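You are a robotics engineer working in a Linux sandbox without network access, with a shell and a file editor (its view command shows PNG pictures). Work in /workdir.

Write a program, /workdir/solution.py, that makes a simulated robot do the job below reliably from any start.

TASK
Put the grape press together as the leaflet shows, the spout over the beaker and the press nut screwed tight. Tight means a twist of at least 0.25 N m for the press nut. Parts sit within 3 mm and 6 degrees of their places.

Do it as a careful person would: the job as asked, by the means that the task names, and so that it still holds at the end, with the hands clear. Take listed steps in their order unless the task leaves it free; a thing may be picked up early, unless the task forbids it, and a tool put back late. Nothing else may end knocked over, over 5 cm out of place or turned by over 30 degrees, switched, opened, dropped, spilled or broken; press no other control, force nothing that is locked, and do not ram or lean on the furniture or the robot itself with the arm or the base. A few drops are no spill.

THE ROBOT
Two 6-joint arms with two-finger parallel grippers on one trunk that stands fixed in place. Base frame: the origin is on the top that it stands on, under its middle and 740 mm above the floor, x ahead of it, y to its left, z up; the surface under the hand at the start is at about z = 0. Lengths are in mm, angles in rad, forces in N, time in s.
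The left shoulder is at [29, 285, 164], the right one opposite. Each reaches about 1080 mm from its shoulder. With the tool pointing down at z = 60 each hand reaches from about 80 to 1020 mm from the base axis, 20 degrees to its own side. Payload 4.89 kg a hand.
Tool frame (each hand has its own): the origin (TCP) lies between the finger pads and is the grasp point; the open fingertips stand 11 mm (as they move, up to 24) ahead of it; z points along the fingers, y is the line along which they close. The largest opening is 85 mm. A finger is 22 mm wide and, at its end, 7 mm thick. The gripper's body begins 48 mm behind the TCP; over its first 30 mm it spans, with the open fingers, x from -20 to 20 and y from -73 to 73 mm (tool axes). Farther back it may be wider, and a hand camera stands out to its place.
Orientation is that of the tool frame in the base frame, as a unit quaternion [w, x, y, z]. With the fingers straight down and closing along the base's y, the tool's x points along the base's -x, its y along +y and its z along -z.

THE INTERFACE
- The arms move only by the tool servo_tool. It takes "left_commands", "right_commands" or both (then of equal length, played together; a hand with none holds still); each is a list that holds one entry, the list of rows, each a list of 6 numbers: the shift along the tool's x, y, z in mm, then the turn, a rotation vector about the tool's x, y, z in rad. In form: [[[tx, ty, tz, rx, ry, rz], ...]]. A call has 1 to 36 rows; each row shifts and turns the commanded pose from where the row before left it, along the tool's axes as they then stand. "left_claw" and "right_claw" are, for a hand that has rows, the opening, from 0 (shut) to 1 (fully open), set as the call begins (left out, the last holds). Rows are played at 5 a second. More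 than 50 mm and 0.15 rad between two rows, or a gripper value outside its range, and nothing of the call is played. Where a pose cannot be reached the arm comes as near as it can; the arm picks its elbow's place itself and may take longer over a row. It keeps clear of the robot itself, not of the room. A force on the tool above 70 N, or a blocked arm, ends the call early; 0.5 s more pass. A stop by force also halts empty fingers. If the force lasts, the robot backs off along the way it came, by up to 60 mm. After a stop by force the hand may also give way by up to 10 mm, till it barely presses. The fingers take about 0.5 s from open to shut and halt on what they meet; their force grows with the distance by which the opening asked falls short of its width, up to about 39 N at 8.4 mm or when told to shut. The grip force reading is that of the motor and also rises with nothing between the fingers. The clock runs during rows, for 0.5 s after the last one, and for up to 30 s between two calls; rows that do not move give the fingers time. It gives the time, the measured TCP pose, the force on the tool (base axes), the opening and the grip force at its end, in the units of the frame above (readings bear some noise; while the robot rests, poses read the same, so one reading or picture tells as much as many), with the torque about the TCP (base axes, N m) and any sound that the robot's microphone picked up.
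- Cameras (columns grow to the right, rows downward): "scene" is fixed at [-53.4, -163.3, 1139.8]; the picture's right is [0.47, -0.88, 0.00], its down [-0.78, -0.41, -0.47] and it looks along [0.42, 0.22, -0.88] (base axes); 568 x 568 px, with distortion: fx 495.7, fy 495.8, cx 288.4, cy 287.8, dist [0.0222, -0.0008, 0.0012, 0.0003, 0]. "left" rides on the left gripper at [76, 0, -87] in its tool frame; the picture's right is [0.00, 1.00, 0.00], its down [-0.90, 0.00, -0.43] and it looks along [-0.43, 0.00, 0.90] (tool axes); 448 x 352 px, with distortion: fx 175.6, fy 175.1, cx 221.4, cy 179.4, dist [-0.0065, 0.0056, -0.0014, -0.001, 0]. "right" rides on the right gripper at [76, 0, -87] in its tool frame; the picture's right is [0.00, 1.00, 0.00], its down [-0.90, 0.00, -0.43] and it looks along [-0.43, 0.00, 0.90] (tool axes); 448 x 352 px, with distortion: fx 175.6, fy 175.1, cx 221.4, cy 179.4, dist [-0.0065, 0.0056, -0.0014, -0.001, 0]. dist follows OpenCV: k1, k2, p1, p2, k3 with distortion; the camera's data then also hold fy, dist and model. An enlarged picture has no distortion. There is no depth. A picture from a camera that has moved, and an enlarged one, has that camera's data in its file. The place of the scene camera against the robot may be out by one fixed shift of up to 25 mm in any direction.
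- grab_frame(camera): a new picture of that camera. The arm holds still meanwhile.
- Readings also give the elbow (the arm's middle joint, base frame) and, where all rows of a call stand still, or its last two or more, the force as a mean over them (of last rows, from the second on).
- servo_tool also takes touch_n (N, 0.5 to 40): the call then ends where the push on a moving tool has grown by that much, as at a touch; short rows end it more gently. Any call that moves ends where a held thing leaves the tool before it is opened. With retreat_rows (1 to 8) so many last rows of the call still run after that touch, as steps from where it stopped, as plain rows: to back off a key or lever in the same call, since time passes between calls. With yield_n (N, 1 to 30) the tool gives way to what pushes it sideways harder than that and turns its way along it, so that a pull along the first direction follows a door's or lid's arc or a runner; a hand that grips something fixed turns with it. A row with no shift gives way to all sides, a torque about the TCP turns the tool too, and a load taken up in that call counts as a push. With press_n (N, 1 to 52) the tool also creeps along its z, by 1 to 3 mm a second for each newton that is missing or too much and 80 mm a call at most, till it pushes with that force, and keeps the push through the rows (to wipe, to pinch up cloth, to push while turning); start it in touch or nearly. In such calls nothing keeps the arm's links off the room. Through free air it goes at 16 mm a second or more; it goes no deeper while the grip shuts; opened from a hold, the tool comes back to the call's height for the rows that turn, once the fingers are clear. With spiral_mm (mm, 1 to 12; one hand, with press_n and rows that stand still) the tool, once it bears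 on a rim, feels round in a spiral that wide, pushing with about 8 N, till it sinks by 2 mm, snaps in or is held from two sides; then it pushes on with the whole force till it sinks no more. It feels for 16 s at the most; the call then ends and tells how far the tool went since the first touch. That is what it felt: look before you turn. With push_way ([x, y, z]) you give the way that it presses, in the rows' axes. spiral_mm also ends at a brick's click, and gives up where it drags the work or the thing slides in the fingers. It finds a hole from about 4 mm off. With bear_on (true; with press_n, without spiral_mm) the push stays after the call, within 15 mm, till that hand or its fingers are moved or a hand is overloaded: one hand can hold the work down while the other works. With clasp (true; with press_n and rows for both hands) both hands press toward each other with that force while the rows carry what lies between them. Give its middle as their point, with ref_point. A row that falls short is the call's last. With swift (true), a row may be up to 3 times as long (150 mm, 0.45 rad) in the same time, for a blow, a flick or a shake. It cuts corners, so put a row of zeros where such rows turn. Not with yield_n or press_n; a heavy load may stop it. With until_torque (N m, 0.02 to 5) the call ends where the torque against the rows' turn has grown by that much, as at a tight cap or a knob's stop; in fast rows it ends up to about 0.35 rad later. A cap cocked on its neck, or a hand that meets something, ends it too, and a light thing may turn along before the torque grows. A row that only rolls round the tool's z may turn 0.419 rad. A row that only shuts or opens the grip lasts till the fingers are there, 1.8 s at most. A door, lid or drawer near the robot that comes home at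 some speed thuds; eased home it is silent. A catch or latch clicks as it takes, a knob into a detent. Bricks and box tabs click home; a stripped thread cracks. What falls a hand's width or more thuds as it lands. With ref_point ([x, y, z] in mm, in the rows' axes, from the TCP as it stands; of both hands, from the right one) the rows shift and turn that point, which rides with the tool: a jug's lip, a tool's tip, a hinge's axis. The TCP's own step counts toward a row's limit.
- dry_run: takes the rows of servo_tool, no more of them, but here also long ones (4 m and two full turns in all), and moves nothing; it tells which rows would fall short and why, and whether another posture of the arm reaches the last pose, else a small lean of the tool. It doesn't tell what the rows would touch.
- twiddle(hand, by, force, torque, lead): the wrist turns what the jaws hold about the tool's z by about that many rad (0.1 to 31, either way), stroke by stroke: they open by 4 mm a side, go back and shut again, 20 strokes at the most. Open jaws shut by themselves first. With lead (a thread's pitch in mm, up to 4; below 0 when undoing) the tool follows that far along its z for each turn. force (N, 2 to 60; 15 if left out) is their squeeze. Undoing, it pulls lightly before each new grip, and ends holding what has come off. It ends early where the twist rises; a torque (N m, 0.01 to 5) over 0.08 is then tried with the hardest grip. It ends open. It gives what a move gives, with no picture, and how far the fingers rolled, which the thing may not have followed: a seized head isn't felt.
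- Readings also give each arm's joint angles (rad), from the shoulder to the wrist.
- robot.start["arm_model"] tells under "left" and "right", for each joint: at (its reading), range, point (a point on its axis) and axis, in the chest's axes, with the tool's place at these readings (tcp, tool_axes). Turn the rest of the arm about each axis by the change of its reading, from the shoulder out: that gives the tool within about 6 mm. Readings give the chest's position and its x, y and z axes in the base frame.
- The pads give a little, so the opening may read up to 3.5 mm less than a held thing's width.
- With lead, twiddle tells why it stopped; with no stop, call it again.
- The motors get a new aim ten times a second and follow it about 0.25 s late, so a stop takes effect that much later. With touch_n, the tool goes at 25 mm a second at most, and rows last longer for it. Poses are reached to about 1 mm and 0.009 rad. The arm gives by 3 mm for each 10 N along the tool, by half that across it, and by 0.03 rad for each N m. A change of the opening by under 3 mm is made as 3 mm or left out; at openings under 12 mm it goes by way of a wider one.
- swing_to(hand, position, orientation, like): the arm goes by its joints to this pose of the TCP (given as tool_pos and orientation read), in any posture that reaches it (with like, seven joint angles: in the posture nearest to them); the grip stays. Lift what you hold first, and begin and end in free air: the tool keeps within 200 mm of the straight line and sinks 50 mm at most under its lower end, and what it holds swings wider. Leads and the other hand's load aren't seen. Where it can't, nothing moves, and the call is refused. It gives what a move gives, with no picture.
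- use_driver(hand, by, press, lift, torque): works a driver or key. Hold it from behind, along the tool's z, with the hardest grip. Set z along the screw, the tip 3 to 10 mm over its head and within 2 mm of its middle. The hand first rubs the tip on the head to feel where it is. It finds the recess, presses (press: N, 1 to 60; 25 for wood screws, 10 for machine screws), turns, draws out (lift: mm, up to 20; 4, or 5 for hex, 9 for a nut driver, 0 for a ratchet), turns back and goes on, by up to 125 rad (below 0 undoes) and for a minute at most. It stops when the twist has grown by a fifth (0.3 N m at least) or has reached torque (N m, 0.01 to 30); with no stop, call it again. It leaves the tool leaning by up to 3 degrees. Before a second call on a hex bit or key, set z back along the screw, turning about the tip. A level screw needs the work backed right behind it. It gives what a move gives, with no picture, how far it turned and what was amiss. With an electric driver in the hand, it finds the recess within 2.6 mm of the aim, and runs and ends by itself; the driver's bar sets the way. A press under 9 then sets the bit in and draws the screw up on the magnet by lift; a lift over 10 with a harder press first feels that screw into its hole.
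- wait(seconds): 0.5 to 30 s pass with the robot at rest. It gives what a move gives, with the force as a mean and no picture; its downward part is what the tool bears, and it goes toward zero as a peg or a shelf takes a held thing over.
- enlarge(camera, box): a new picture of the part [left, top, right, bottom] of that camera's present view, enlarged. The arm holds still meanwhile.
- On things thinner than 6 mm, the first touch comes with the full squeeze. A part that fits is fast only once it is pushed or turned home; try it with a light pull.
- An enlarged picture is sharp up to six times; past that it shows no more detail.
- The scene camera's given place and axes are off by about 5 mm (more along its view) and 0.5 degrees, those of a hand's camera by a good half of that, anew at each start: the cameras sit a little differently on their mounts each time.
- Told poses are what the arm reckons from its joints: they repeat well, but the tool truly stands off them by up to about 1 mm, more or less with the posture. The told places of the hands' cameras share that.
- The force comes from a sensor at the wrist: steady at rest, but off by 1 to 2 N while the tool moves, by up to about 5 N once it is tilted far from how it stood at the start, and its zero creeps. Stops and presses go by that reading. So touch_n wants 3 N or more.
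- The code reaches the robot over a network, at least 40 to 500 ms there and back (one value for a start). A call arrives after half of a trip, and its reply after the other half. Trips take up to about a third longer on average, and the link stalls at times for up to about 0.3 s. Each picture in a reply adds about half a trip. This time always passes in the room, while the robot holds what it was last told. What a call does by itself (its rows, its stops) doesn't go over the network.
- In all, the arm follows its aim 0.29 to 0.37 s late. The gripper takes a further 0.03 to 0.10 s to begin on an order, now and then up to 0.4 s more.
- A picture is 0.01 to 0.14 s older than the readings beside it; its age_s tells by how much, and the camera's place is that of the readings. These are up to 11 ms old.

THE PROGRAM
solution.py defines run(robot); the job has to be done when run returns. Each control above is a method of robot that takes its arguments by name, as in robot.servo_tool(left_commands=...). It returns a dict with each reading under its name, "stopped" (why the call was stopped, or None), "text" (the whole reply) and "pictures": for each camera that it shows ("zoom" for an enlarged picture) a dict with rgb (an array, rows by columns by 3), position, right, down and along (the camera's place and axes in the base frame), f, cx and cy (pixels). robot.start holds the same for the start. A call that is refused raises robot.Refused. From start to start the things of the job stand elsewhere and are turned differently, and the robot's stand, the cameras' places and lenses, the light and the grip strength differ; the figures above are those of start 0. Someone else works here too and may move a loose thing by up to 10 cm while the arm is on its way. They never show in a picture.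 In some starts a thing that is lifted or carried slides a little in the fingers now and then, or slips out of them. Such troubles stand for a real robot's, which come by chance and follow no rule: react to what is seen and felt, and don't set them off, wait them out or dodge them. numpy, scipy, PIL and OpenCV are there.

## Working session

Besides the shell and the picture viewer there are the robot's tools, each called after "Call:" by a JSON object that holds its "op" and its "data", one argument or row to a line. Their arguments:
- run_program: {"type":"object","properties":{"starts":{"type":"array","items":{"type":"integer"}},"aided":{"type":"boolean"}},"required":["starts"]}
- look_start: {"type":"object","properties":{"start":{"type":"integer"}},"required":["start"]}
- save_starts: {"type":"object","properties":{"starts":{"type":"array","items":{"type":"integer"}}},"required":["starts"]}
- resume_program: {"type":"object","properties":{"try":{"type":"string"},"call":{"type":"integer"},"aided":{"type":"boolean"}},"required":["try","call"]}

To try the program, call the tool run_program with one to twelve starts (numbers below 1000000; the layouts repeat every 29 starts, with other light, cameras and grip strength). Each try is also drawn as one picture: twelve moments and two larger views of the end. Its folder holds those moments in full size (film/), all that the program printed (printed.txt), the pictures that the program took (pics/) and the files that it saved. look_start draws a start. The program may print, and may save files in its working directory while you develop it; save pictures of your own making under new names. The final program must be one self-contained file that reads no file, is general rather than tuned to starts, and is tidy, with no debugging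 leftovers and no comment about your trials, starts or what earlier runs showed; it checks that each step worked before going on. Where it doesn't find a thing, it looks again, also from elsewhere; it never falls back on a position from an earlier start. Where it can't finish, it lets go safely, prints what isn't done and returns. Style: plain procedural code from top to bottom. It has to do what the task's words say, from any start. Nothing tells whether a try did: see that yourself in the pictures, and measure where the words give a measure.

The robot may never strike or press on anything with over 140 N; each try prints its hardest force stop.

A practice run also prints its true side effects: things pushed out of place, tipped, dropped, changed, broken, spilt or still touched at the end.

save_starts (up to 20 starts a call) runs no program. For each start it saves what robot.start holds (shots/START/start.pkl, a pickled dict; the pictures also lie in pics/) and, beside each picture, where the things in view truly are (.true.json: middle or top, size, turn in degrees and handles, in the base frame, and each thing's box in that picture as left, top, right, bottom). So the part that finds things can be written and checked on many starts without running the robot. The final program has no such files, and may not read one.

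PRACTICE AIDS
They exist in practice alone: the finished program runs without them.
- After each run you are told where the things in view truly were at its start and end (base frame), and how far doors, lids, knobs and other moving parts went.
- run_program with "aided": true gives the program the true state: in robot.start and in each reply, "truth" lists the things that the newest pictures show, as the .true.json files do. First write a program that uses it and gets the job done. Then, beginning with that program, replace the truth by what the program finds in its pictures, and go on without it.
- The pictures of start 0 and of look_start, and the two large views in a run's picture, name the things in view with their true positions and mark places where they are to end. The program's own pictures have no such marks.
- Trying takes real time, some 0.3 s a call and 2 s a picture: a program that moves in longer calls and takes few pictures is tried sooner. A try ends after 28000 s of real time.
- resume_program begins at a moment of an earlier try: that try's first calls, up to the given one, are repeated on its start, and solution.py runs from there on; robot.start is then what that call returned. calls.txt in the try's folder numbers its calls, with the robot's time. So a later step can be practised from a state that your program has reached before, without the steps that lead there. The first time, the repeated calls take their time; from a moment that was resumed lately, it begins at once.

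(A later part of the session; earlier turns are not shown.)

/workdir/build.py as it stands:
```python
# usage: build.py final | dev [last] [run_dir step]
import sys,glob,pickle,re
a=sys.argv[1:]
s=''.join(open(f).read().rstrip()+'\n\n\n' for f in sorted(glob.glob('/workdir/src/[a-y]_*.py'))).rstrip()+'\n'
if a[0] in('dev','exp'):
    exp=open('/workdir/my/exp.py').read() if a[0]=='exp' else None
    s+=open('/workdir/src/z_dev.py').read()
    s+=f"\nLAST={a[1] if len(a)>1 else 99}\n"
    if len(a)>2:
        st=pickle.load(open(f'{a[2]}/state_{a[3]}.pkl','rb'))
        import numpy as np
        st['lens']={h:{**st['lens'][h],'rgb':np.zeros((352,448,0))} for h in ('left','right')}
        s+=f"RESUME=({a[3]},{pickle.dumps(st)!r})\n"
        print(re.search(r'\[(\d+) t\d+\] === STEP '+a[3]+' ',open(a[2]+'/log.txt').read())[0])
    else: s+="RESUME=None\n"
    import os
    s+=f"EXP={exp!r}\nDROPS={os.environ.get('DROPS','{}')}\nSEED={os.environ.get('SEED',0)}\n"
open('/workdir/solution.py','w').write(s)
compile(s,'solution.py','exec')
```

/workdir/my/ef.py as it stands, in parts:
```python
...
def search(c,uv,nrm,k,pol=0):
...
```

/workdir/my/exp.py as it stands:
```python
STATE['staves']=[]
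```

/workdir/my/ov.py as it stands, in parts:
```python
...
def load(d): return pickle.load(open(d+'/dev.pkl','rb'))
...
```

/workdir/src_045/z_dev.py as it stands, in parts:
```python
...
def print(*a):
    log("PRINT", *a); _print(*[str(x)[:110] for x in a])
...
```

Call:
{"op": "run_program", "data": {
  "starts": [118,134,139,140,142,143,145,146,147,148,149,150],
  "aided": false
}}

```text
start 118: the program ran to its end; ended at 1293 s after 732 calls; force stops 0; side effects: none; picture: runs/047_start118/film.png
truly, at the start (base frame, mm): press stand middle [347.0, 87.0, 112.0], turned -92.0 degrees; juice pan middle [442.0, 415.0, 27.0], turned -3.0 degrees; top hoop middle [247.0, 486.0, 23.0], turned -87.0 degrees; enamel beaker middle [495.0, 274.0, 38.0], turned 103.0 degrees; thrust washer middle [247.0, 336.0, 25.0], turned -93.0 degrees; stave middle [442.0, -120.0, 64.0], turned -100.0 degrees; stave middle [432.0, -175.0, 64.0], turned -100.0 degrees; stave middle [422.0, -230.0, 64.0], turned -100.0 degrees; stave middle [412.0, -285.0, 64.0], turned -100.0 degrees; stave middle [402.0, -340.0, 64.0], turned -100.0 degrees; stave middle [496.0, -129.0, 64.0], turned -100.0 degrees; stave middle [486.0, -184.0, 64.0], turned -100.0 degrees; stave middle [476.0, -240.0, 64.0], turned -100.0 degrees; stave middle [466.0, -295.0, 64.0], turned -100.0 degrees; stave middle [456.0, -350.0, 64.0], turned -100.0 degrees; strainer disc middle [358.0, -138.0, 23.0], turned -79.0 degrees
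truly, at the end (base frame, mm): press stand middle [347.0, 87.0, 112.0], turned -92.0 degrees; juice pan middle [372.0, 85.0, 87.0], turned -92.0 degrees; top hoop middle [386.0, 85.0, 173.0], turned -106.0 degrees; enamel beaker middle [261.0, 90.0, 39.0], turned 101.0 degrees; thrust washer middle [386.0, 86.0, 201.0], turned -140.0 degrees; stave middle [345.0, 118.0, 129.0], turned -128.0 degrees; stave middle [372.0, 135.0, 129.0], turned -165.0 degrees; stave middle [405.0, 134.0, 129.0], turned 159.0 degrees; stave middle [430.0, 113.0, 129.0], turned -56.0 degrees; stave middle [439.0, 82.0, 129.0], turned -92.0 degrees; stave middle [427.0, 52.0, 129.0], turned -128.0 degrees; stave middle [400.0, 34.0, 129.0], turned -165.0 degrees; stave middle [368.0, 36.0, 129.0], turned 159.0 degrees; stave middle [343.0, 56.0, 129.0], turned -57.0 degrees; stave middle [334.0, 87.0, 129.0], turned -92.0 degrees; strainer disc middle [387.0, 85.0, 91.0], turned -7.0 degrees
The press is put together and its nut is tight.

start 134: the program ran to its end; ended at 1541 s after 838 calls; force stops 0; side effects: none; picture: runs/047_start134/film.png
truly, at the start (base frame, mm): press stand middle [337.0, 83.0, 112.0], turned -87.0 degrees; juice pan middle [430.0, 409.0, 27.0], turned -1.0 degrees; top hoop middle [226.0, 471.0, 22.0], turned -114.0 degrees; enamel beaker middle [457.0, 248.0, 38.0], turned 94.0 degrees; thrust washer middle [238.0, 323.0, 25.0], turned -91.0 degrees; stave middle [440.0, -98.0, 64.0], turned -90.0 degrees; stave middle [440.0, -154.0, 64.0], turned -90.0 degrees; stave middle [440.0, -210.0, 64.0], turned -90.0 degrees; stave middle [440.0, -266.0, 64.0], turned -90.0 degrees; stave middle [440.0, -322.0, 64.0], turned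 -90.0 degrees; stave middle [495.0, -98.0, 64.0], turned -90.0 degrees; stave middle [495.0, -154.0, 64.0], turned -90.0 degrees; stave middle [495.0, -210.0, 64.0], turned -90.0 degrees; stave middle [495.0, -266.0, 64.0], turned -90.0 degrees; stave middle [495.0, -322.0, 64.0], turned -90.0 degrees; strainer disc middle [311.0, -131.0, 23.0], turned -77.0 degrees
truly, at the end (base frame, mm): press stand middle [252.0, 94.0, 112.0], turned -87.0 degrees; juice pan middle [277.0, 95.0, 87.0], turned -86.0 degrees; top hoop middle [291.0, 97.0, 173.0], turned -175.0 degrees; enamel beaker middle [166.0, 89.0, 39.0], turned 96.0 degrees; thrust washer middle [291.0, 96.0, 201.0], turned -83.0 degrees; stave middle [247.0, 124.0, 129.0], turned -123.0 degrees; stave middle [272.0, 145.0, 129.0], turned -158.0 degrees; stave middle [305.0, 147.0, 129.0], turned 166.0 degrees; stave middle [332.0, 129.0, 129.0], turned -50.0 degrees; stave middle [344.0, 99.0, 129.0], turned 93.0 degrees; stave middle [336.0, 68.0, 129.0], turned -122.0 degrees; stave middle [311.0, 48.0, 129.0], turned -159.0 degrees; stave middle [279.0, 45.0, 129.0], turned 166.0 degrees; stave middle [251.0, 63.0, 129.0], turned -51.0 degrees; stave middle [239.0, 93.0, 129.0], turned 93.0 degrees; strainer disc middle [292.0, 97.0, 91.0], turned -154.0 degrees
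strainer: the right hand was stopped in row 4 (right hand): the held thing left the tool; the commanded pose is now the measured one
strainer: the right hand was stopped in row 4 (right hand): the held thing left the tool; the commanded pose is now the measured one
The press is put together and its nut is tight.

start 139: the program ran to its end; ended at 1488 s after 747 calls; force stops 0; side effects: none; picture: runs/047_start139/film.png
truly, at the start (base frame, mm): press stand middle [348.0, 27.0, 112.0], turned -89.0 degrees; juice pan middle [426.0, 404.0, 27.0], turned 11.0 degrees; enamel beaker middle [450.0, 208.0, 38.0], turned -101.0 degrees; thrust washer middle [237.0, 260.0, 25.0], turned -91.0 degrees; stave middle [448.0, -142.0, 64.0], turned -88.0 degrees; stave middle [449.0, -198.0, 64.0], turned -88.0 degrees; stave middle [451.0, -254.0, 64.0], turned -88.0 degrees; stave middle [453.0, -310.0, 64.0], turned -88.0 degrees; stave middle [455.0, -366.0, 64.0], turned -88.0 degrees; stave middle [503.0, -141.0, 64.0], turned -88.0 degrees; stave middle [504.0, -197.0, 64.0], turned -88.0 degrees; stave middle [506.0, -253.0, 64.0], turned -88.0 degrees; stave middle [508.0, -309.0, 64.0], turned -88.0 degrees; stave middle [510.0, -364.0, 64.0], turned -88.0 degrees; strainer disc middle [210.0, -179.0, 23.0], turned -106.0 degrees; pressing plate middle [363.0, -191.0, 42.0], turned -121.0 degrees
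truly, at the end (base frame, mm): press stand middle [348.0, 27.0, 112.0], turned -89.0 degrees; juice pan middle [375.0, 26.0, 87.0], turned -88.0 degrees; top hoop middle [388.0, 29.0, 173.0], turned -128.0 degrees; enamel beaker middle [263.0, 26.0, 39.0], turned -90.0 degrees; thrust washer middle [389.0, 27.0, 201.0], turned -119.0 degrees; stave middle [346.0, 56.0, 129.0], turned -124.0 degrees; stave middle [372.0, 76.0, 129.0], turned -160.0 degrees; stave middle [404.0, 77.0, 129.0], turned 164.0 degrees; stave middle [431.0, 59.0, 129.0], turned 128.0 degrees; stave middle [442.0, 28.0, 129.0], turned 92.0 degrees; stave middle [433.0, -2.0, 129.0], turned -124.0 degrees; stave middle [407.0, -22.0, 129.0], turned -160.0 degrees; stave middle [375.0, -23.0, 129.0], turned 164.0 degrees; stave middle [348.0, -5.0, 129.0], turned 127.0 degrees; stave middle [337.0, 25.0, 129.0], turned 92.0 degrees; strainer disc middle [388.0, 28.0, 91.0], turned -22.0 degrees
The press is put together and its nut is tight.

start 140: the program ran to its end; ended at 1519 s after 808 calls; force stops 0; side effects: none; picture: runs/047_start140/film.png
truly, at the start (base frame, mm): press stand middle [350.0, 70.0, 112.0], turned -90.0 degrees; juice pan middle [434.0, 387.0, 27.0], turned -3.0 degrees; top hoop middle [216.0, 472.0, 19.0], turned -38.0 degrees; enamel beaker middle [437.0, 253.0, 38.0], turned 173.0 degrees; thrust washer middle [240.0, 307.0, 25.0], turned -93.0 degrees; stave middle [426.0, -98.0, 64.0], turned -93.0 degrees; stave middle [423.0, -154.0, 64.0], turned -93.0 degrees; stave middle [420.0, -210.0, 64.0], turned -93.0 degrees; stave middle [418.0, -266.0, 64.0], turned -93.0 degrees; stave middle [415.0, -322.0, 64.0], turned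 -93.0 degrees; stave middle [480.0, -101.0, 64.0], turned -93.0 degrees; stave middle [478.0, -157.0, 64.0], turned -93.0 degrees; stave middle [475.0, -213.0, 64.0], turned -93.0 degrees; stave middle [473.0, -269.0, 64.0], turned -93.0 degrees; stave middle [470.0, -325.0, 64.0], turned -93.0 degrees; pressing plate middle [265.0, -379.0, 36.0], turned 175.0 degrees
truly, at the end (base frame, mm): press stand middle [350.0, 71.0, 112.0], turned -90.0 degrees; juice pan middle [376.0, 70.0, 87.0], turned -91.0 degrees; top hoop middle [389.0, 71.0, 173.0], turned -130.0 degrees; enamel beaker middle [265.0, 71.0, 39.0], turned -139.0 degrees; thrust washer middle [390.0, 71.0, 201.0], turned -97.0 degrees; stave middle [348.0, 101.0, 129.0], turned -127.0 degrees; stave middle [375.0, 120.0, 129.0], turned -163.0 degrees; stave middle [407.0, 120.0, 129.0], turned 161.0 degrees; stave middle [433.0, 100.0, 129.0], turned -54.0 degrees; stave middle [443.0, 69.0, 129.0], turned 89.0 degrees; stave middle [432.0, 39.0, 129.0], turned -126.0 degrees; stave middle [406.0, 20.0, 129.0], turned -163.0 degrees; stave middle [374.0, 20.0, 129.0], turned 161.0 degrees; stave middle [348.0, 40.0, 129.0], turned -55.0 degrees; stave middle [338.0, 71.0, 129.0], turned 89.0 degrees; strainer disc middle [390.0, 70.0, 91.0], turned -112.0 degrees
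block: the block is no longer where it was
The press is put together and its nut is tight.

start 142: the program ran to its end; ended at 1393 s after 749 calls; force stops 0; side effects: none; picture: runs/047_start142/film.png
truly, at the start (base frame, mm): press stand middle [350.0, 70.0, 112.0], turned -90.0 degrees; juice pan middle [440.0, 400.0, 27.0], turned 0.0 degrees; top hoop middle [217.0, 509.0, 18.0], turned -1.0 degrees; enamel beaker middle [437.0, 230.0, 38.0], turned 10.0 degrees; thrust washer middle [250.0, 310.0, 25.0], turned -90.0 degrees; stave middle [435.0, -96.0, 64.0], turned -87.0 degrees; stave middle [438.0, -152.0, 64.0], turned -87.0 degrees; stave middle [441.0, -208.0, 64.0], turned -87.0 degrees; stave middle [444.0, -264.0, 64.0], turned -87.0 degrees; stave middle [446.0, -320.0, 64.0], turned -87.0 degrees; stave middle [490.0, -93.0, 64.0], turned -87.0 degrees; stave middle [493.0, -149.0, 64.0], turned -87.0 degrees; stave middle [496.0, -205.0, 64.0], turned -87.0 degrees; stave middle [499.0, -261.0, 64.0], turned -87.0 degrees; stave middle [501.0, -317.0, 64.0], turned -87.0 degrees; strainer disc middle [341.0, -128.0, 23.0], turned -87.0 degrees
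truly, at the end (base frame, mm): press stand middle [350.0, 70.0, 112.0], turned -90.0 degrees; juice pan middle [375.0, 70.0, 87.0], turned -90.0 degrees; top hoop middle [389.0, 69.0, 173.0], turned 90.0 degrees; enamel beaker middle [265.0, 70.0, 39.0], turned 12.0 degrees; thrust washer middle [390.0, 70.0, 201.0], turned -69.0 degrees; stave middle [348.0, 100.0, 129.0], turned -126.0 degrees; stave middle [374.0, 119.0, 129.0], turned -163.0 degrees; stave middle [406.0, 119.0, 129.0], turned 162.0 degrees; stave middle [432.0, 100.0, 129.0], turned -54.0 degrees; stave middle [442.0, 69.0, 129.0], turned 90.0 degrees; stave middle [432.0, 39.0, 129.0], turned -126.0 degrees; stave middle [406.0, 20.0, 129.0], turned -162.0 degrees; stave middle [373.0, 20.0, 129.0], turned 161.0 degrees; stave middle [347.0, 39.0, 129.0], turned -55.0 degrees; stave middle [337.0, 70.0, 129.0], turned 90.0 degrees; strainer disc middle [390.0, 70.0, 91.0], turned -22.0 degrees
nut: the nut is no longer where it was
The press is put together and its nut is tight.

start 143: the program ran to its end; ended at 1566 s after 734 calls; force stops 0; side effects: none; picture: runs/047_start143/film.png
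truly, at the start (base frame, mm): press stand middle [350.0, 70.0, 112.0], turned -90.0 degrees; juice pan middle [432.0, 388.0, 27.0], turned 1.0 degrees; enamel beaker middle [434.0, 226.0, 38.0], turned -76.0 degrees; thrust washer middle [244.0, 294.0, 25.0], turned -89.0 degrees; stave middle [440.0, -98.0, 64.0], turned -90.0 degrees; stave middle [440.0, -154.0, 64.0], turned -90.0 degrees; stave middle [440.0, -210.0, 64.0], turned -90.0 degrees; stave middle [440.0, -266.0, 64.0], turned -90.0 degrees; stave middle [440.0, -322.0, 64.0], turned -90.0 degrees; stave middle [495.0, -98.0, 64.0], turned -90.0 degrees; stave middle [495.0, -154.0, 64.0], turned -90.0 degrees; stave middle [495.0, -210.0, 64.0], turned -90.0 degrees; stave middle [495.0, -266.0, 64.0], turned -90.0 degrees; stave middle [495.0, -322.0, 64.0], turned -90.0 degrees; strainer disc middle [345.0, -125.0, 23.0], turned -90.0 degrees; pressing plate middle [318.0, -375.0, 38.0], turned 173.0 degrees
truly, at the end (base frame, mm): press stand middle [350.0, 70.0, 112.0], turned -90.0 degrees; juice pan middle [375.0, 69.0, 87.0], turned -90.0 degrees; top hoop middle [390.0, 71.0, 173.0], turned -51.0 degrees; enamel beaker middle [264.0, 70.0, 39.0], turned -77.0 degrees; thrust washer middle [390.0, 70.0, 201.0], turned -93.0 degrees; stave middle [348.0, 100.0, 129.0], turned -126.0 degrees; stave middle [374.0, 119.0, 129.0], turned -162.0 degrees; stave middle [406.0, 119.0, 129.0], turned 162.0 degrees; stave middle [432.0, 100.0, 129.0], turned -53.0 degrees; stave middle [442.0, 69.0, 129.0], turned 90.0 degrees; stave middle [432.0, 38.0, 129.0], turned -126.0 degrees; stave middle [406.0, 19.0, 129.0], turned -162.0 degrees; stave middle [374.0, 19.0, 129.0], turned 162.0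 degrees; stave middle [348.0, 38.0, 129.0], turned -54.0 degrees; stave middle [337.0, 69.0, 129.0], turned 90.0 degrees; strainer disc middle [390.0, 69.0, 91.0], turned -21.0 degrees
The press is put together and its nut is tight.

start 145: the program ran to its end; ended at 1334 s after 744 calls; force stops 0; side effects: none; picture: runs/047_start145/film.png
truly, at the start (base frame, mm): press stand middle [350.0, 70.0, 112.0], turned -90.0 degrees; juice pan middle [403.0, 500.0, 27.0], turned 178.0 degrees; top hoop middle [210.0, 463.0, 22.0], turned -22.0 degrees; enamel beaker middle [454.0, 240.0, 38.0], turned -94.0 degrees; thrust washer middle [229.0, 323.0, 25.0], turned -94.0 degrees; stave middle [453.0, -102.0, 64.0], turned -90.0 degrees; stave middle [453.0, -158.0, 64.0], turned -90.0 degrees; stave middle [454.0, -214.0, 64.0], turned -90.0 degrees; stave middle [454.0, -270.0, 64.0], turned -90.0 degrees; stave middle [454.0, -326.0, 64.0], turned -90.0 degrees; stave middle [508.0, -101.0, 64.0], turned -90.0 degrees; stave middle [508.0, -157.0, 64.0], turned -90.0 degrees; stave middle [509.0, -213.0, 64.0], turned -90.0 degrees; stave middle [509.0, -269.0, 64.0], turned -90.0 degrees; stave middle [509.0, -325.0, 64.0], turned -90.0 degrees; strainer disc middle [358.0, -129.0, 23.0], turned -90.0 degrees
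truly, at the end (base frame, mm): press stand middle [350.0, 70.0, 112.0], turned -90.0 degrees; juice pan middle [375.0, 70.0, 87.0], turned -90.0 degrees; top hoop middle [389.0, 70.0, 173.0], turned -103.0 degrees; enamel beaker middle [264.0, 70.0, 39.0], turned -79.0 degrees; thrust washer middle [389.0, 70.0, 201.0], turned -138.0 degrees; stave middle [347.0, 100.0, 129.0], turned -126.0 degrees; stave middle [373.0, 119.0, 129.0], turned -162.0 degrees; stave middle [406.0, 120.0, 129.0], turned 161.0 degrees; stave middle [432.0, 101.0, 129.0], turned -54.0 degrees; stave middle [442.0, 70.0, 129.0], turned 90.0 degrees; stave middle [432.0, 39.0, 129.0], turned -126.0 degrees; stave middle [406.0, 20.0, 129.0], turned -162.0 degrees; stave middle [374.0, 20.0, 129.0], turned 162.0 degrees; stave middle [347.0, 39.0, 129.0], turned -54.0 degrees; stave middle [337.0, 70.0, 129.0], turned 90.0 degrees; strainer disc middle [390.0, 71.0, 91.0], turned -21.0 degrees
The press is put together and its nut is tight.

start 146: the program ran to its end; ended at 1356 s after 741 calls; force stops 0; side effects: none; picture: runs/047_start146/film.png
truly, at the start (base frame, mm): press stand middle [350.0, 70.0, 112.0], turned -90.0 degrees; juice pan middle [434.0, 395.0, 27.0], turned 0.0 degrees; enamel beaker middle [496.0, 221.0, 38.0], turned -72.0 degrees; thrust washer middle [244.0, 304.0, 25.0], turned -90.0 degrees; stave middle [457.0, -95.0, 64.0], turned -85.0 degrees; stave middle [462.0, -150.0, 64.0], turned -85.0 degrees; stave middle [467.0, -206.0, 64.0], turned -85.0 degrees; stave middle [472.0, -262.0, 64.0], turned -85.0 degrees; stave middle [477.0, -318.0, 64.0], turned -85.0 degrees; stave middle [512.0, -90.0, 64.0], turned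 -85.0 degrees; stave middle [517.0, -145.0, 64.0], turned -85.0 degrees; stave middle [522.0, -201.0, 64.0], turned -85.0 degrees; stave middle [527.0, -257.0, 64.0], turned -85.0 degrees; stave middle [532.0, -313.0, 64.0], turned -85.0 degrees; strainer disc middle [365.0, -130.0, 23.0], turned -85.0 degrees; pressing plate middle [386.0, -306.0, 42.0], turned 26.0 degrees
truly, at the end (base frame, mm): press stand middle [350.0, 70.0, 112.0], turned -90.0 degrees; juice pan middle [376.0, 70.0, 87.0], turned -90.0 degrees; top hoop middle [390.0, 71.0, 173.0], turned 9.0 degrees; enamel beaker middle [264.0, 70.0, 39.0], turned -67.0 degrees; thrust washer middle [390.0, 71.0, 201.0], turned -90.0 degrees; stave middle [348.0, 101.0, 129.0], turned -126.0 degrees; stave middle [374.0, 120.0, 129.0], turned -163.0 degrees; stave middle [407.0, 119.0, 129.0], turned 162.0 degrees; stave middle [433.0, 100.0, 129.0], turned 126.0 degrees; stave middle [443.0, 69.0, 129.0], turned 90.0 degrees; stave middle [433.0, 38.0, 129.0], turned -126.0 degrees; stave middle [406.0, 20.0, 129.0], turned -162.0 degrees; stave middle [374.0, 20.0, 129.0], turned 162.0 degrees; stave middle [348.0, 39.0, 129.0], turned 126.0 degrees; stave middle [338.0, 70.0, 129.0], turned 90.0 degrees; strainer disc middle [390.0, 70.0, 91.0], turned -22.0 degrees
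The press is put together and its nut is tight.

start 147: the program ran to its end; ended at 1527 s after 821 calls; force stops 0; side effects: none; picture: runs/047_start147/film.png
truly, at the start (base frame, mm): press stand middle [347.0, 87.0, 112.0], turned -92.0 degrees; juice pan middle [442.0, 415.0, 27.0], turned -3.0 degrees; top hoop middle [247.0, 486.0, 23.0], turned -87.0 degrees; enamel beaker middle [495.0, 274.0, 38.0], turned 103.0 degrees; thrust washer middle [247.0, 336.0, 25.0], turned -93.0 degrees; stave middle [442.0, -120.0, 64.0], turned -100.0 degrees; stave middle [432.0, -175.0, 64.0], turned -100.0 degrees; stave middle [422.0, -230.0, 64.0], turned -100.0 degrees; stave middle [412.0, -285.0, 64.0], turned -100.0 degrees; stave middle [402.0, -340.0, 64.0], turned -100.0 degrees; stave middle [496.0, -129.0, 64.0], turned -100.0 degrees; stave middle [486.0, -184.0, 64.0], turned -100.0 degrees; stave middle [476.0, -240.0, 64.0], turned -100.0 degrees; stave middle [466.0, -295.0, 64.0], turned -100.0 degrees; stave middle [456.0, -350.0, 64.0], turned -100.0 degrees; strainer disc middle [358.0, -138.0, 23.0], turned -79.0 degrees
truly, at the end (base frame, mm): press stand middle [347.0, 87.0, 112.0], turned -92.0 degrees; juice pan middle [372.0, 85.0, 87.0], turned -92.0 degrees; top hoop middle [386.0, 85.0, 173.0], turned -105.0 degrees; enamel beaker middle [261.0, 90.0, 39.0], turned 64.0 degrees; thrust washer middle [387.0, 86.0, 201.0], turned -140.0 degrees; stave middle [346.0, 117.0, 129.0], turned -128.0 degrees; stave middle [372.0, 135.0, 129.0], turned -164.0 degrees; stave middle [405.0, 134.0, 129.0], turned 159.0 degrees; stave middle [430.0, 114.0, 129.0], turned -56.0 degrees; stave middle [440.0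, 83.0, 129.0], turned -92.0 degrees; stave middle [429.0, 53.0, 129.0], turned -128.0 degrees; stave middle [402.0, 35.0, 129.0], turned -164.0 degrees; stave middle [369.0, 35.0, 129.0], turned 161.0 degrees; stave middle [343.0, 55.0, 129.0], turned -55.0 degrees; stave middle [334.0, 86.0, 129.0], turned -92.0 degrees; strainer disc middle [387.0, 85.0, 91.0], turned -24.0 degrees
beaker: the beaker is not seen in the fingers
beaker: the left hand was stopped in row 6 (left hand): the held thing left the tool; the commanded pose is now the measured one
The press is put together and its nut is tight.

start 148: the program ran to its end; ended at 1392 s after 769 calls; force stops 0; side effects: none; picture: runs/047_start148/film.png
truly, at the start (base frame, mm): press stand middle [350.0, 70.0, 112.0], turned -90.0 degrees; juice pan middle [445.0, 383.0, 27.0], turned -2.0 degrees; top hoop middle [258.0, 498.0, 19.0], turned -104.0 degrees; enamel beaker middle [444.0, 219.0, 38.0], turned -6.0 degrees; stave middle [440.0, -98.0, 64.0], turned -90.0 degrees; stave middle [440.0, -154.0, 64.0], turned -90.0 degrees; stave middle [440.0, -210.0, 64.0], turned -90.0 degrees; stave middle [440.0, -266.0, 64.0], turned -90.0 degrees; stave middle [440.0, -322.0, 64.0], turned -90.0 degrees; stave middle [495.0, -98.0, 64.0], turned -90.0 degrees; stave middle [495.0, -154.0, 64.0], turned -90.0 degrees; stave middle [495.0, -210.0, 64.0], turned -90.0 degrees; stave middle [495.0, -266.0, 64.0], turned -90.0 degrees; stave middle [495.0, -322.0, 64.0], turned -90.0 degrees; strainer disc middle [345.0, -125.0, 23.0], turned -90.0 degrees; pressing plate middle [364.0, -263.0, 42.0], turned -78.0 degrees
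truly, at the end (base frame, mm): press stand middle [350.0, 70.0, 112.0], turned -90.0 degrees; juice pan middle [375.0, 70.0, 87.0], turned -91.0 degrees; top hoop middle [390.0, 70.0, 173.0], turned -147.0 degrees; enamel beaker middle [264.0, 70.0, 39.0], turned 7.0 degrees; thrust washer middle [391.0, 70.0, 201.0], turned -162.0 degrees; stave middle [348.0, 102.0, 129.0], turned -127.0 degrees; stave middle [374.0, 120.0, 129.0], turned -163.0 degrees; stave middle [406.0, 119.0, 129.0], turned 161.0 degrees; stave middle [432.0, 100.0, 129.0], turned -55.0 degrees; stave middle [442.0, 69.0, 129.0], turned 89.0 degrees; stave middle [431.0, 39.0, 129.0], turned -127.0 degrees; stave middle [405.0, 20.0, 129.0], turned -163.0 degrees; stave middle [372.0, 21.0, 129.0], turned 161.0 degrees; stave middle [347.0, 40.0, 129.0], turned -54.0 degrees; stave middle [337.0, 71.0, 129.0], turned 89.0 degrees; strainer disc middle [390.0, 70.0, 91.0], turned -26.0 degrees
strainer: the right hand was stopped in row 5 (right hand): the held thing left the tool; the commanded pose is now the measured one
The press is put together and its nut is tight.

start 149: the program ran to its end; ended at 1423 s after 773 calls; force stops 0; side effects: none; picture: runs/047_start149/film.png
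truly, at the start (base frame, mm): press stand middle [355.0, 90.0, 112.0], turned -90.0 degrees; juice pan middle [444.0, 427.0, 27.0], turned -1.0 degrees; top hoop middle [229.0, 472.0, 23.0], turned 82.0 degrees; enamel beaker middle [480.0, 268.0, 38.0], turned -91.0 degrees; thrust washer middle [252.0, 342.0, 25.0], turned -91.0 degrees; stave middle [429.0, -92.0, 64.0], turned -83.0 degrees; stave middle [436.0, -148.0, 64.0], turned -83.0 degrees; stave middle [442.0, -203.0, 64.0], turned -83.0 degrees; stave middle [449.0, -259.0, 64.0], turned -83.0 degrees; stave middle [456.0, -314.0, 64.0], turned -83.0 degrees; stave middle [483.0, -85.0, 64.0], turned -83.0 degrees; stave middle [490.0, -141.0, 64.0], turned -83.0 degrees; stave middle [497.0, -197.0, 64.0], turned -83.0 degrees; stave middle [504.0, -252.0, 64.0], turned -83.0 degrees; stave middle [511.0, -308.0, 64.0], turned -83.0 degrees; strainer disc middle [338.0, -131.0, 23.0], turned -83.0 degrees
truly, at the end (base frame, mm): press stand middle [355.0, 90.0, 112.0], turned -90.0 degrees; juice pan middle [381.0, 89.0, 87.0], turned -90.0 degrees; top hoop middle [395.0, 90.0, 173.0], turned 50.0 degrees; enamel beaker middle [269.0, 90.0, 39.0], turned -93.0 degrees; thrust washer middle [395.0, 90.0, 201.0], turned -138.0 degrees; stave middle [353.0, 120.0, 129.0], turned -126.0 degrees; stave middle [379.0, 139.0, 129.0], turned -162.0 degrees; stave middle [411.0, 140.0, 129.0], turned 162.0 degrees; stave middle [438.0, 120.0, 129.0], turned 126.0 degrees; stave middle [448.0, 90.0, 129.0], turned 91.0 degrees; stave middle [438.0, 59.0, 129.0], turned -126.0 degrees; stave middle [412.0, 39.0, 129.0], turned -162.0 degrees; stave middle [380.0, 40.0, 129.0], turned 162.0 degrees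; stave middle [353.0, 59.0, 129.0], turned 126.0 degrees; stave middle [343.0, 89.0, 129.0], turned 90.0 degrees; strainer disc middle [395.0, 91.0, 91.0], turned -12.0 degrees
pan: the left hand was stopped in row 5 (left hand): the held thing left the tool; the commanded pose is now the measured one
The press is put together and its nut is tight.

start 150: the program ran to its end; ended at 1717 s after 764 calls; force stops 0; side effects: none; picture: runs/047_start150/film.png
truly, at the start (base frame, mm): press stand middle [300.0, -5.0, 112.0], turned -88.0 degrees; juice pan middle [423.0, 330.0, 27.0], turned 4.0 degrees; top hoop middle [227.0, 365.0, 23.0], turned -165.0 degrees; enamel beaker middle [497.0, 119.0, 32.0], turned -73.0 degrees; thrust washer middle [240.0, 226.0, 25.0], turned -86.0 degrees; stave middle [450.0, -205.0, 64.0], turned -93.0 degrees; stave middle [447.0, -261.0, 64.0], turned -93.0 degrees; stave middle [444.0, -317.0, 64.0], turned -93.0 degrees; stave middle [440.0, -373.0, 64.0], turned -93.0 degrees; stave middle [437.0, -429.0, 64.0], turned -93.0 degrees; stave middle [505.0, -208.0, 64.0], turned -93.0 degrees; stave middle [502.0, -264.0, 64.0], turned -93.0 degrees; stave middle [498.0, -320.0, 64.0], turned -93.0 degrees; stave middle [495.0, -376.0, 64.0], turned -93.0 degrees; stave middle [492.0, -432.0, 64.0], turned -93.0 degrees; strainer disc middle [353.0, -227.0, 23.0], turned -93.0 degrees
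truly, at the end (base frame, mm): press stand middle [300.0, -5.0, 112.0], turned -88.0 degrees; juice pan middle [326.0, -5.0, 87.0], turned -89.0 degrees; top hoop middle [340.0, -4.0, 173.0], turned 164.0 degrees; enamel beaker middle [215.0, -7.0, 39.0], turned -44.0 degrees; thrust washer middle [341.0, -4.0, 201.0], turned -114.0 degrees; stave middle [298.0, 25.0, 129.0], turned -125.0 degrees; stave middle [324.0, 45.0, 129.0], turned -161.0 degrees; stave middle [356.0, 46.0, 129.0], turned -17.0 degrees; stave middle [383.0, 28.0, 129.0], turned 128.0 degrees; stave middle [393.0, -3.0, 129.0], turned 92.0 degrees; stave middle [384.0, -34.0, 129.0], turned -124.0 degrees; stave middle [358.0, -54.0, 129.0], turned -161.0 degrees; stave middle [326.0, -54.0, 129.0], turned -17.0 degrees; stave middle [299.0, -36.0, 129.0], turned 127.0 degrees; stave middle [289.0, -6.0, 129.0], turned 91.0 degrees; strainer disc middle [340.0, -3.0, 91.0], turned -1.0 degrees
block: the block is no longer where it was
The press is put together and its nut is tight.
```

```bash
cd /workdir && cp solution.py final_047.py && rm -rf src_047 && cp -r src src_047 && cmp solution.py runs/047_start150/solution.py && echo same && ls runs/047_start134 runs/047_start134/film && tail -22 runs/047_start150/calls.txt | cut -c1-220; ls runs/047_start150/pics | tail -8
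```

```text
same
runs/047_start134:
calls.txt
film
film.png
pics
printed.txt
solution.py

runs/047_start134/film:
00_0s.png
01_50s.png
02_112s.png
03_160s.png
04_228s.png
05_317s.png
06_516s.png
07_736s.png
08_972s.png
09_1138s.png
10_1329s.png
11_1541s.png
743 1675.8 s servo_tool
744 1677.5 s servo_tool
745 1679.7 s servo_tool
746 1683.2 s servo_tool
747 1687.5 s servo_tool
748 1689.3 s servo_tool
749 1691.5 s servo_tool
750 1693.8 s servo_tool
751 1695.4 s servo_tool
752 1697.0 s servo_tool
753 1698.8 s servo_tool
754 1700.2 s servo_tool
755 1702.2 s servo_tool
756 1703.7 s servo_tool
757 1704.2 s dry_run
758 1706.0 s servo_tool
759 1706.4 s enlarge
760 1707.0 s enlarge
761 1708.3 s dry_run
762 1710.3 s servo_tool
763 1710.7 s enlarge
764 1716.4 s servo_tool
758_zoom.json
758_zoom.png
821_zoom.json
821_zoom.png
822_zoom.json
822_zoom.png
825_zoom.json
825_zoom.png
```

View /workdir/runs/047_start134/film.png

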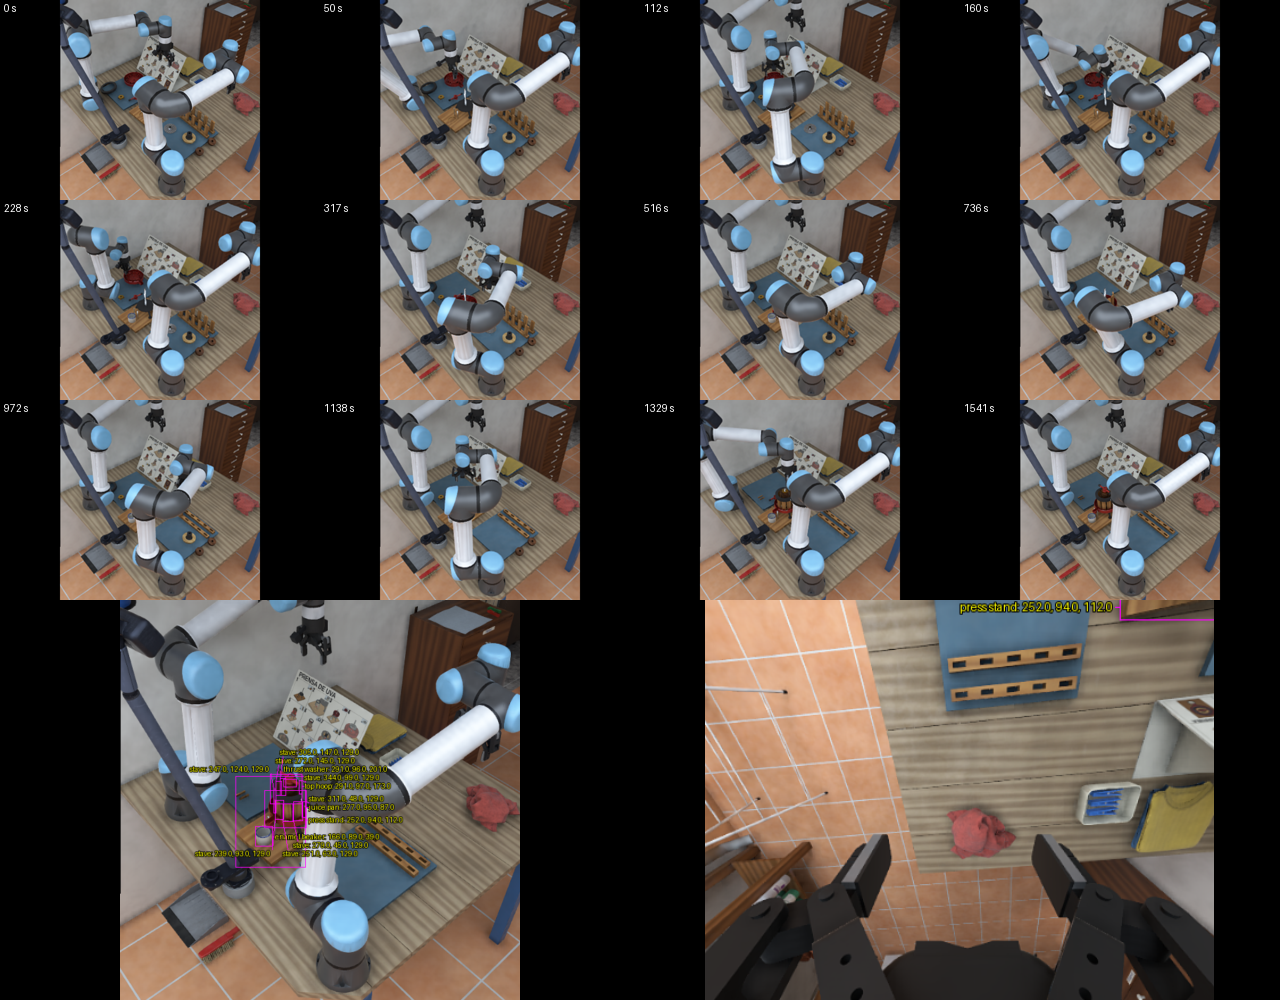

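```bash
cd /workdir && python3 - <<'E'
import glob,cv2,numpy as np,re
S=[118,134,139,140,142,143,145,146,147,148,149,150]
for nm,k in (('v',-2),('v2',-1)):
    T=[]
    for s in S:
        fs=sorted(glob.glob(f'runs/047_start{s}/pics/*_zoom.png'),key=lambda f:int(re.search(r'/(\d+)_zoom',f)[1]))
        im=cv2.imread(fs[k]); im=cv2.resize(im,(448,352),interpolation=cv2.INTER_AREA)
        cv2.putText(im,str(s),(6,24),0,0.8,(0,255,255),2); T.append(im)
    cv2.imwrite(f'my/{nm}.png',np.vstack([np.hstack(T[i:i+4]) for i in range(0,12,4)]))
E
```

```text
(no output)
```

View /workdir/my/v.png

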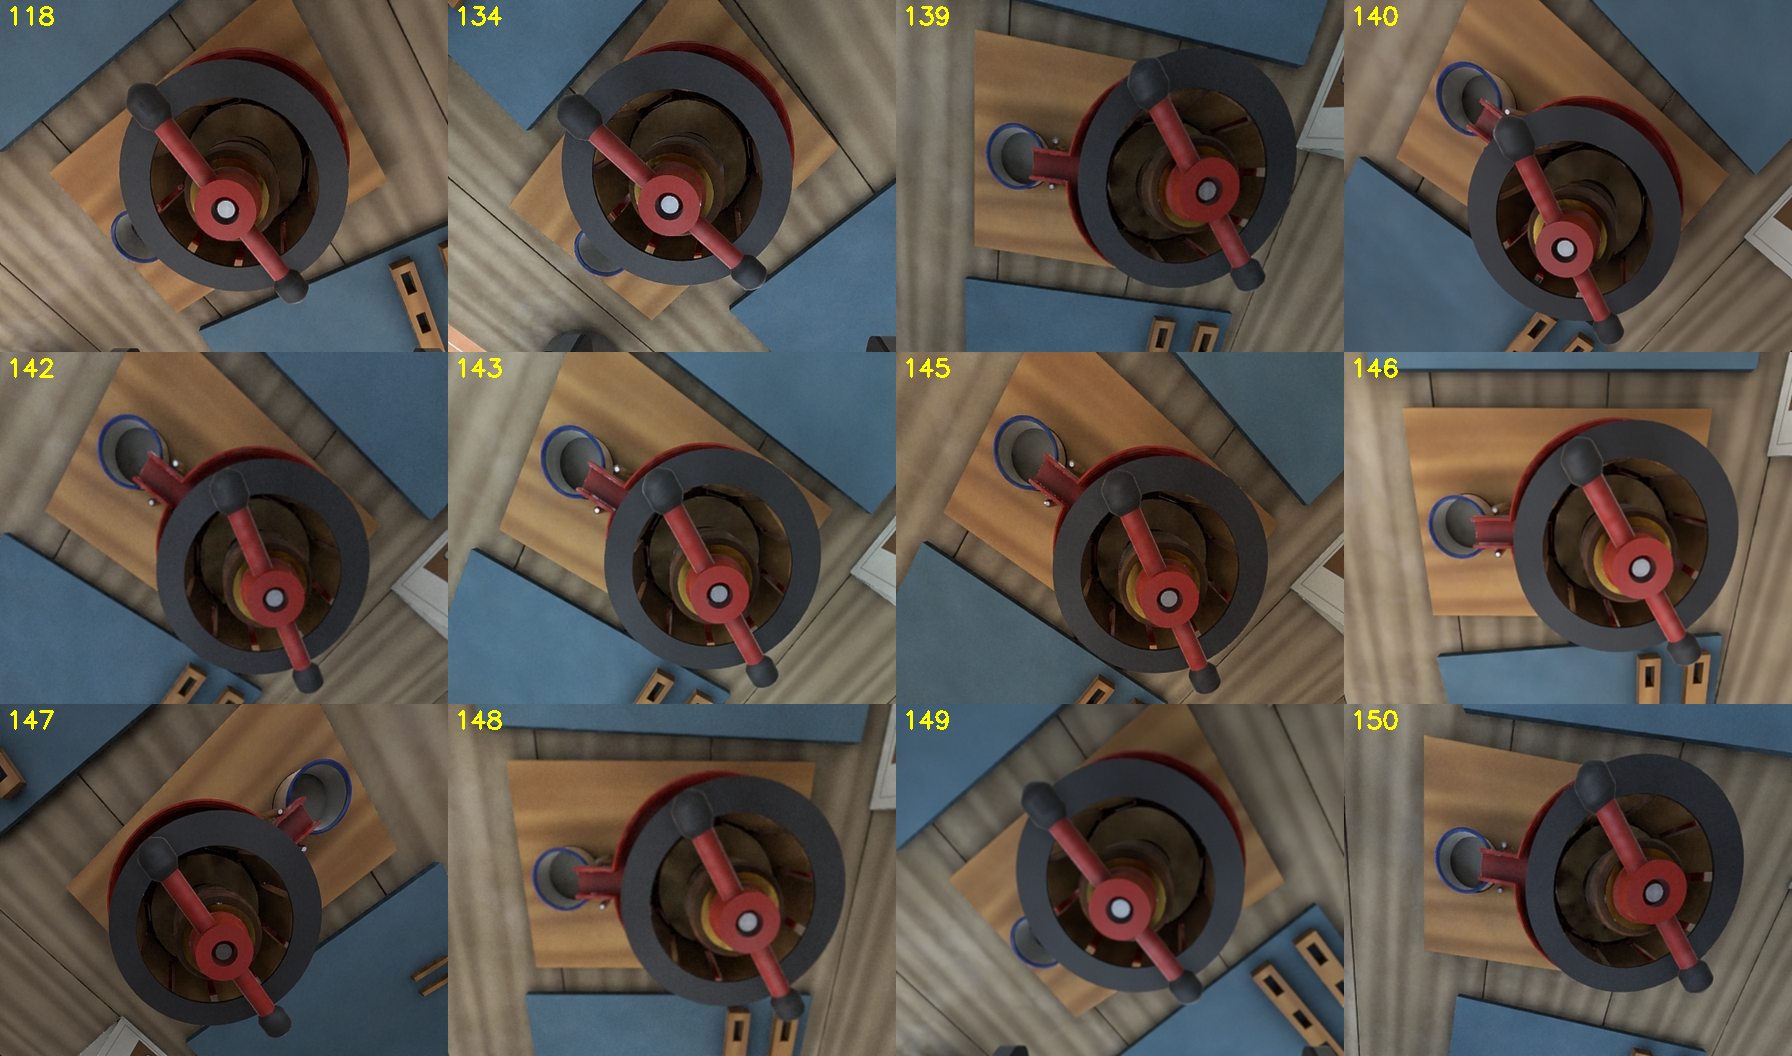

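View /workdir/my/v2.png

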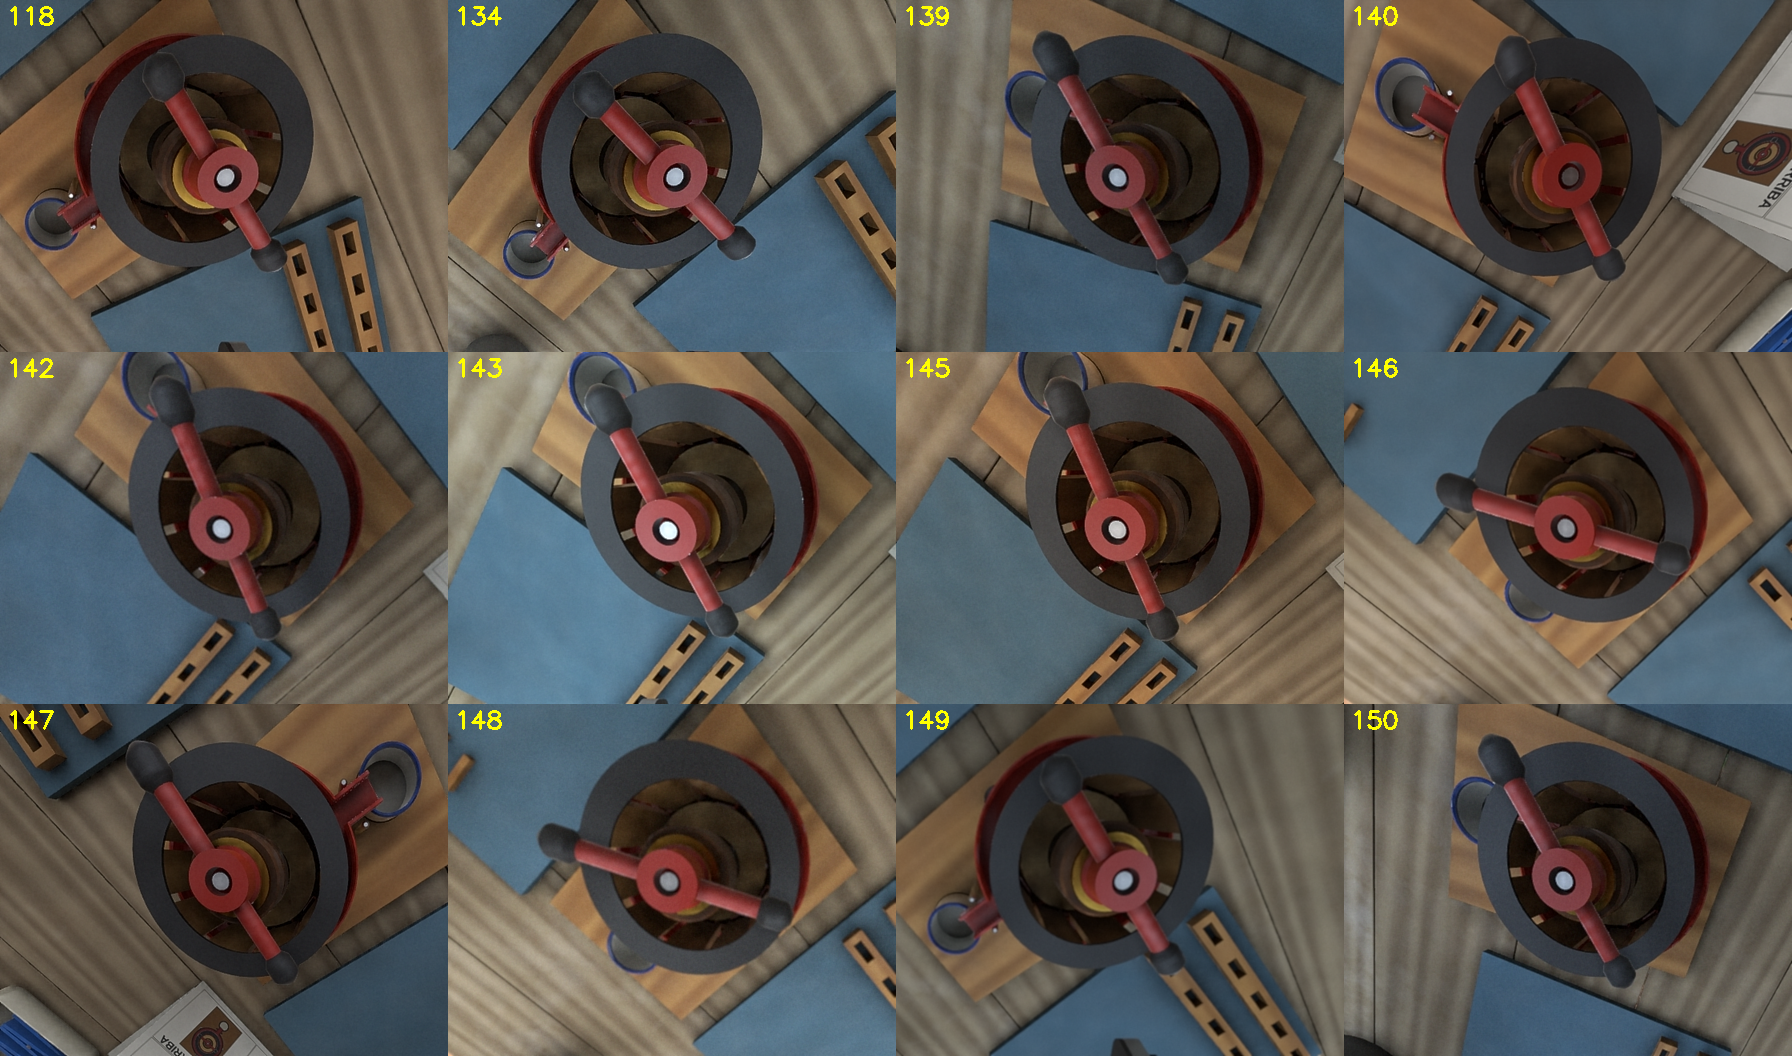

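```bash
cd /workdir && python3 build.py dev 2 && sed -n 630,665p runs/045_start118/calls.txt | tr '\n' ';'
```

```text
630 1109.3 s enlarge;631 1111.3 s dry_run;632 1113.4 s servo_tool;633 1113.4 s enlarge;634 1115.5 s dry_run;635 1115.6 s dry_run;636 1126.6 s servo_tool;637 1129.2 s servo_tool;638 1129.3 s enlarge;639 1131.6 s servo_tool;640 1132.6 s servo_tool;641 1133.7 s servo_tool;642 1135.4 s servo_tool;643 1137.0 s servo_tool;644 1138.7 s servo_tool;645 1140.0 s servo_tool;646 1142.4 s servo_tool;647 1143.3 s servo_tool;648 1144.3 s servo_tool;649 1146.0 s servo_tool;650 1147.1 s servo_tool;651 1147.3 s dry_run;652 1149.0 s servo_tool;653 1149.0 s enlarge;654 1149.1 s enlarge;655 1150.2 s dry_run;656 1151.9 s servo_tool;657 1151.9 s enlarge;658 1154.9 s servo_tool;659 1154.9 s enlarge;660 1155.7 s dry_run;661 1157.8 s servo_tool;662 1157.8 s enlarge;663 1159.7 s dry_run;664 1161.6 s servo_tool;665 1161.7 s enlarge;
```

Call:
{"op": "resume_program", "data": {
  "try": "045_start118",
  "call": 0
}}

```text
refused: call: 1 to 1721 in that try
```

Call:
{"op": "save_starts", "data": {
  "starts": [118]
}}

```text
shots/118: start.pkl, pics/000_scene.true.json, pics/000_right.true.json, pics/000_left.true.json
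```

```bash
cd /workdir && sed -n 1,140p src/c_vision.py | grep -n "def \|lens\|mount\|cast" ; grep -n "def refine" -A3 src/c_vision.py; python3 - <<'E'
import pickle
st=pickle.load(open('runs/039_start60/state_18.pkl','rb'))
print(st.keys()); print([n for n,_ in st['fitted']]); print(st['shoulder'], st['wall'], st['stand']['left'][:3,3], st['lens']['left'].keys())
E
```

```text
3:def camera_pose(hand, tool):
4:    mount = STATE["mount"][hand]
5:    pose = tool @ shift(*(CAMERA_PLACE + mount[:3])) @ turn(*mount[3:])
10:def project(view, points):
15:def depth_in(view, points):
19:def sample(image, pixels):
25:def edge_ways(image):
35:def make_view(hand, picture, tool, opening):
45:def rectangle(x, y, height):
51:def stave_lines(foot):
58:def make_shape(name):
106:def inside(name, points):
119:def inside_gripper(points, opening):
126:def seen_edges(name, pose, view, others=()):
199:def refine(name, pose, views, loose, reaches=(8, 5, 3, 3), others=(), calibrate=False):
200-    """Draws a pose onto the pictures' edges. loose tells how far each of its six freedoms may go.
201-
202-    With calibrate, the camera's place on its mount is solved for as well.
dict_keys(['lens', 'mount', 'cast', 'clear', 'mats', 'shoulder', 'wall', 'stand', 'fitted', 'loose', 'rack', 'staves', 'strays', 'tried', 'load', 'taken', 'released'])
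['beaker', 'pan', 'strainer', 'stave', 'stave', 'stave', 'stave', 'stave', 'stave', 'stave', 'stave', 'stave', 'stave', 'hoop', 'plate', 'block', 'block']
{'left': array([ 60. , 420. , 163.9]), 'right': array([  60. , -420. ,  163.9])} 679.0 [ 3.86765142e+02  8.52119266e+01 -2.91465580e-03] dict_keys(['position', 'right', 'down', 'along', 'f', 'cx', 'cy', 'fy', 'dist', 'model', 'age_s', 'rgb'])
```

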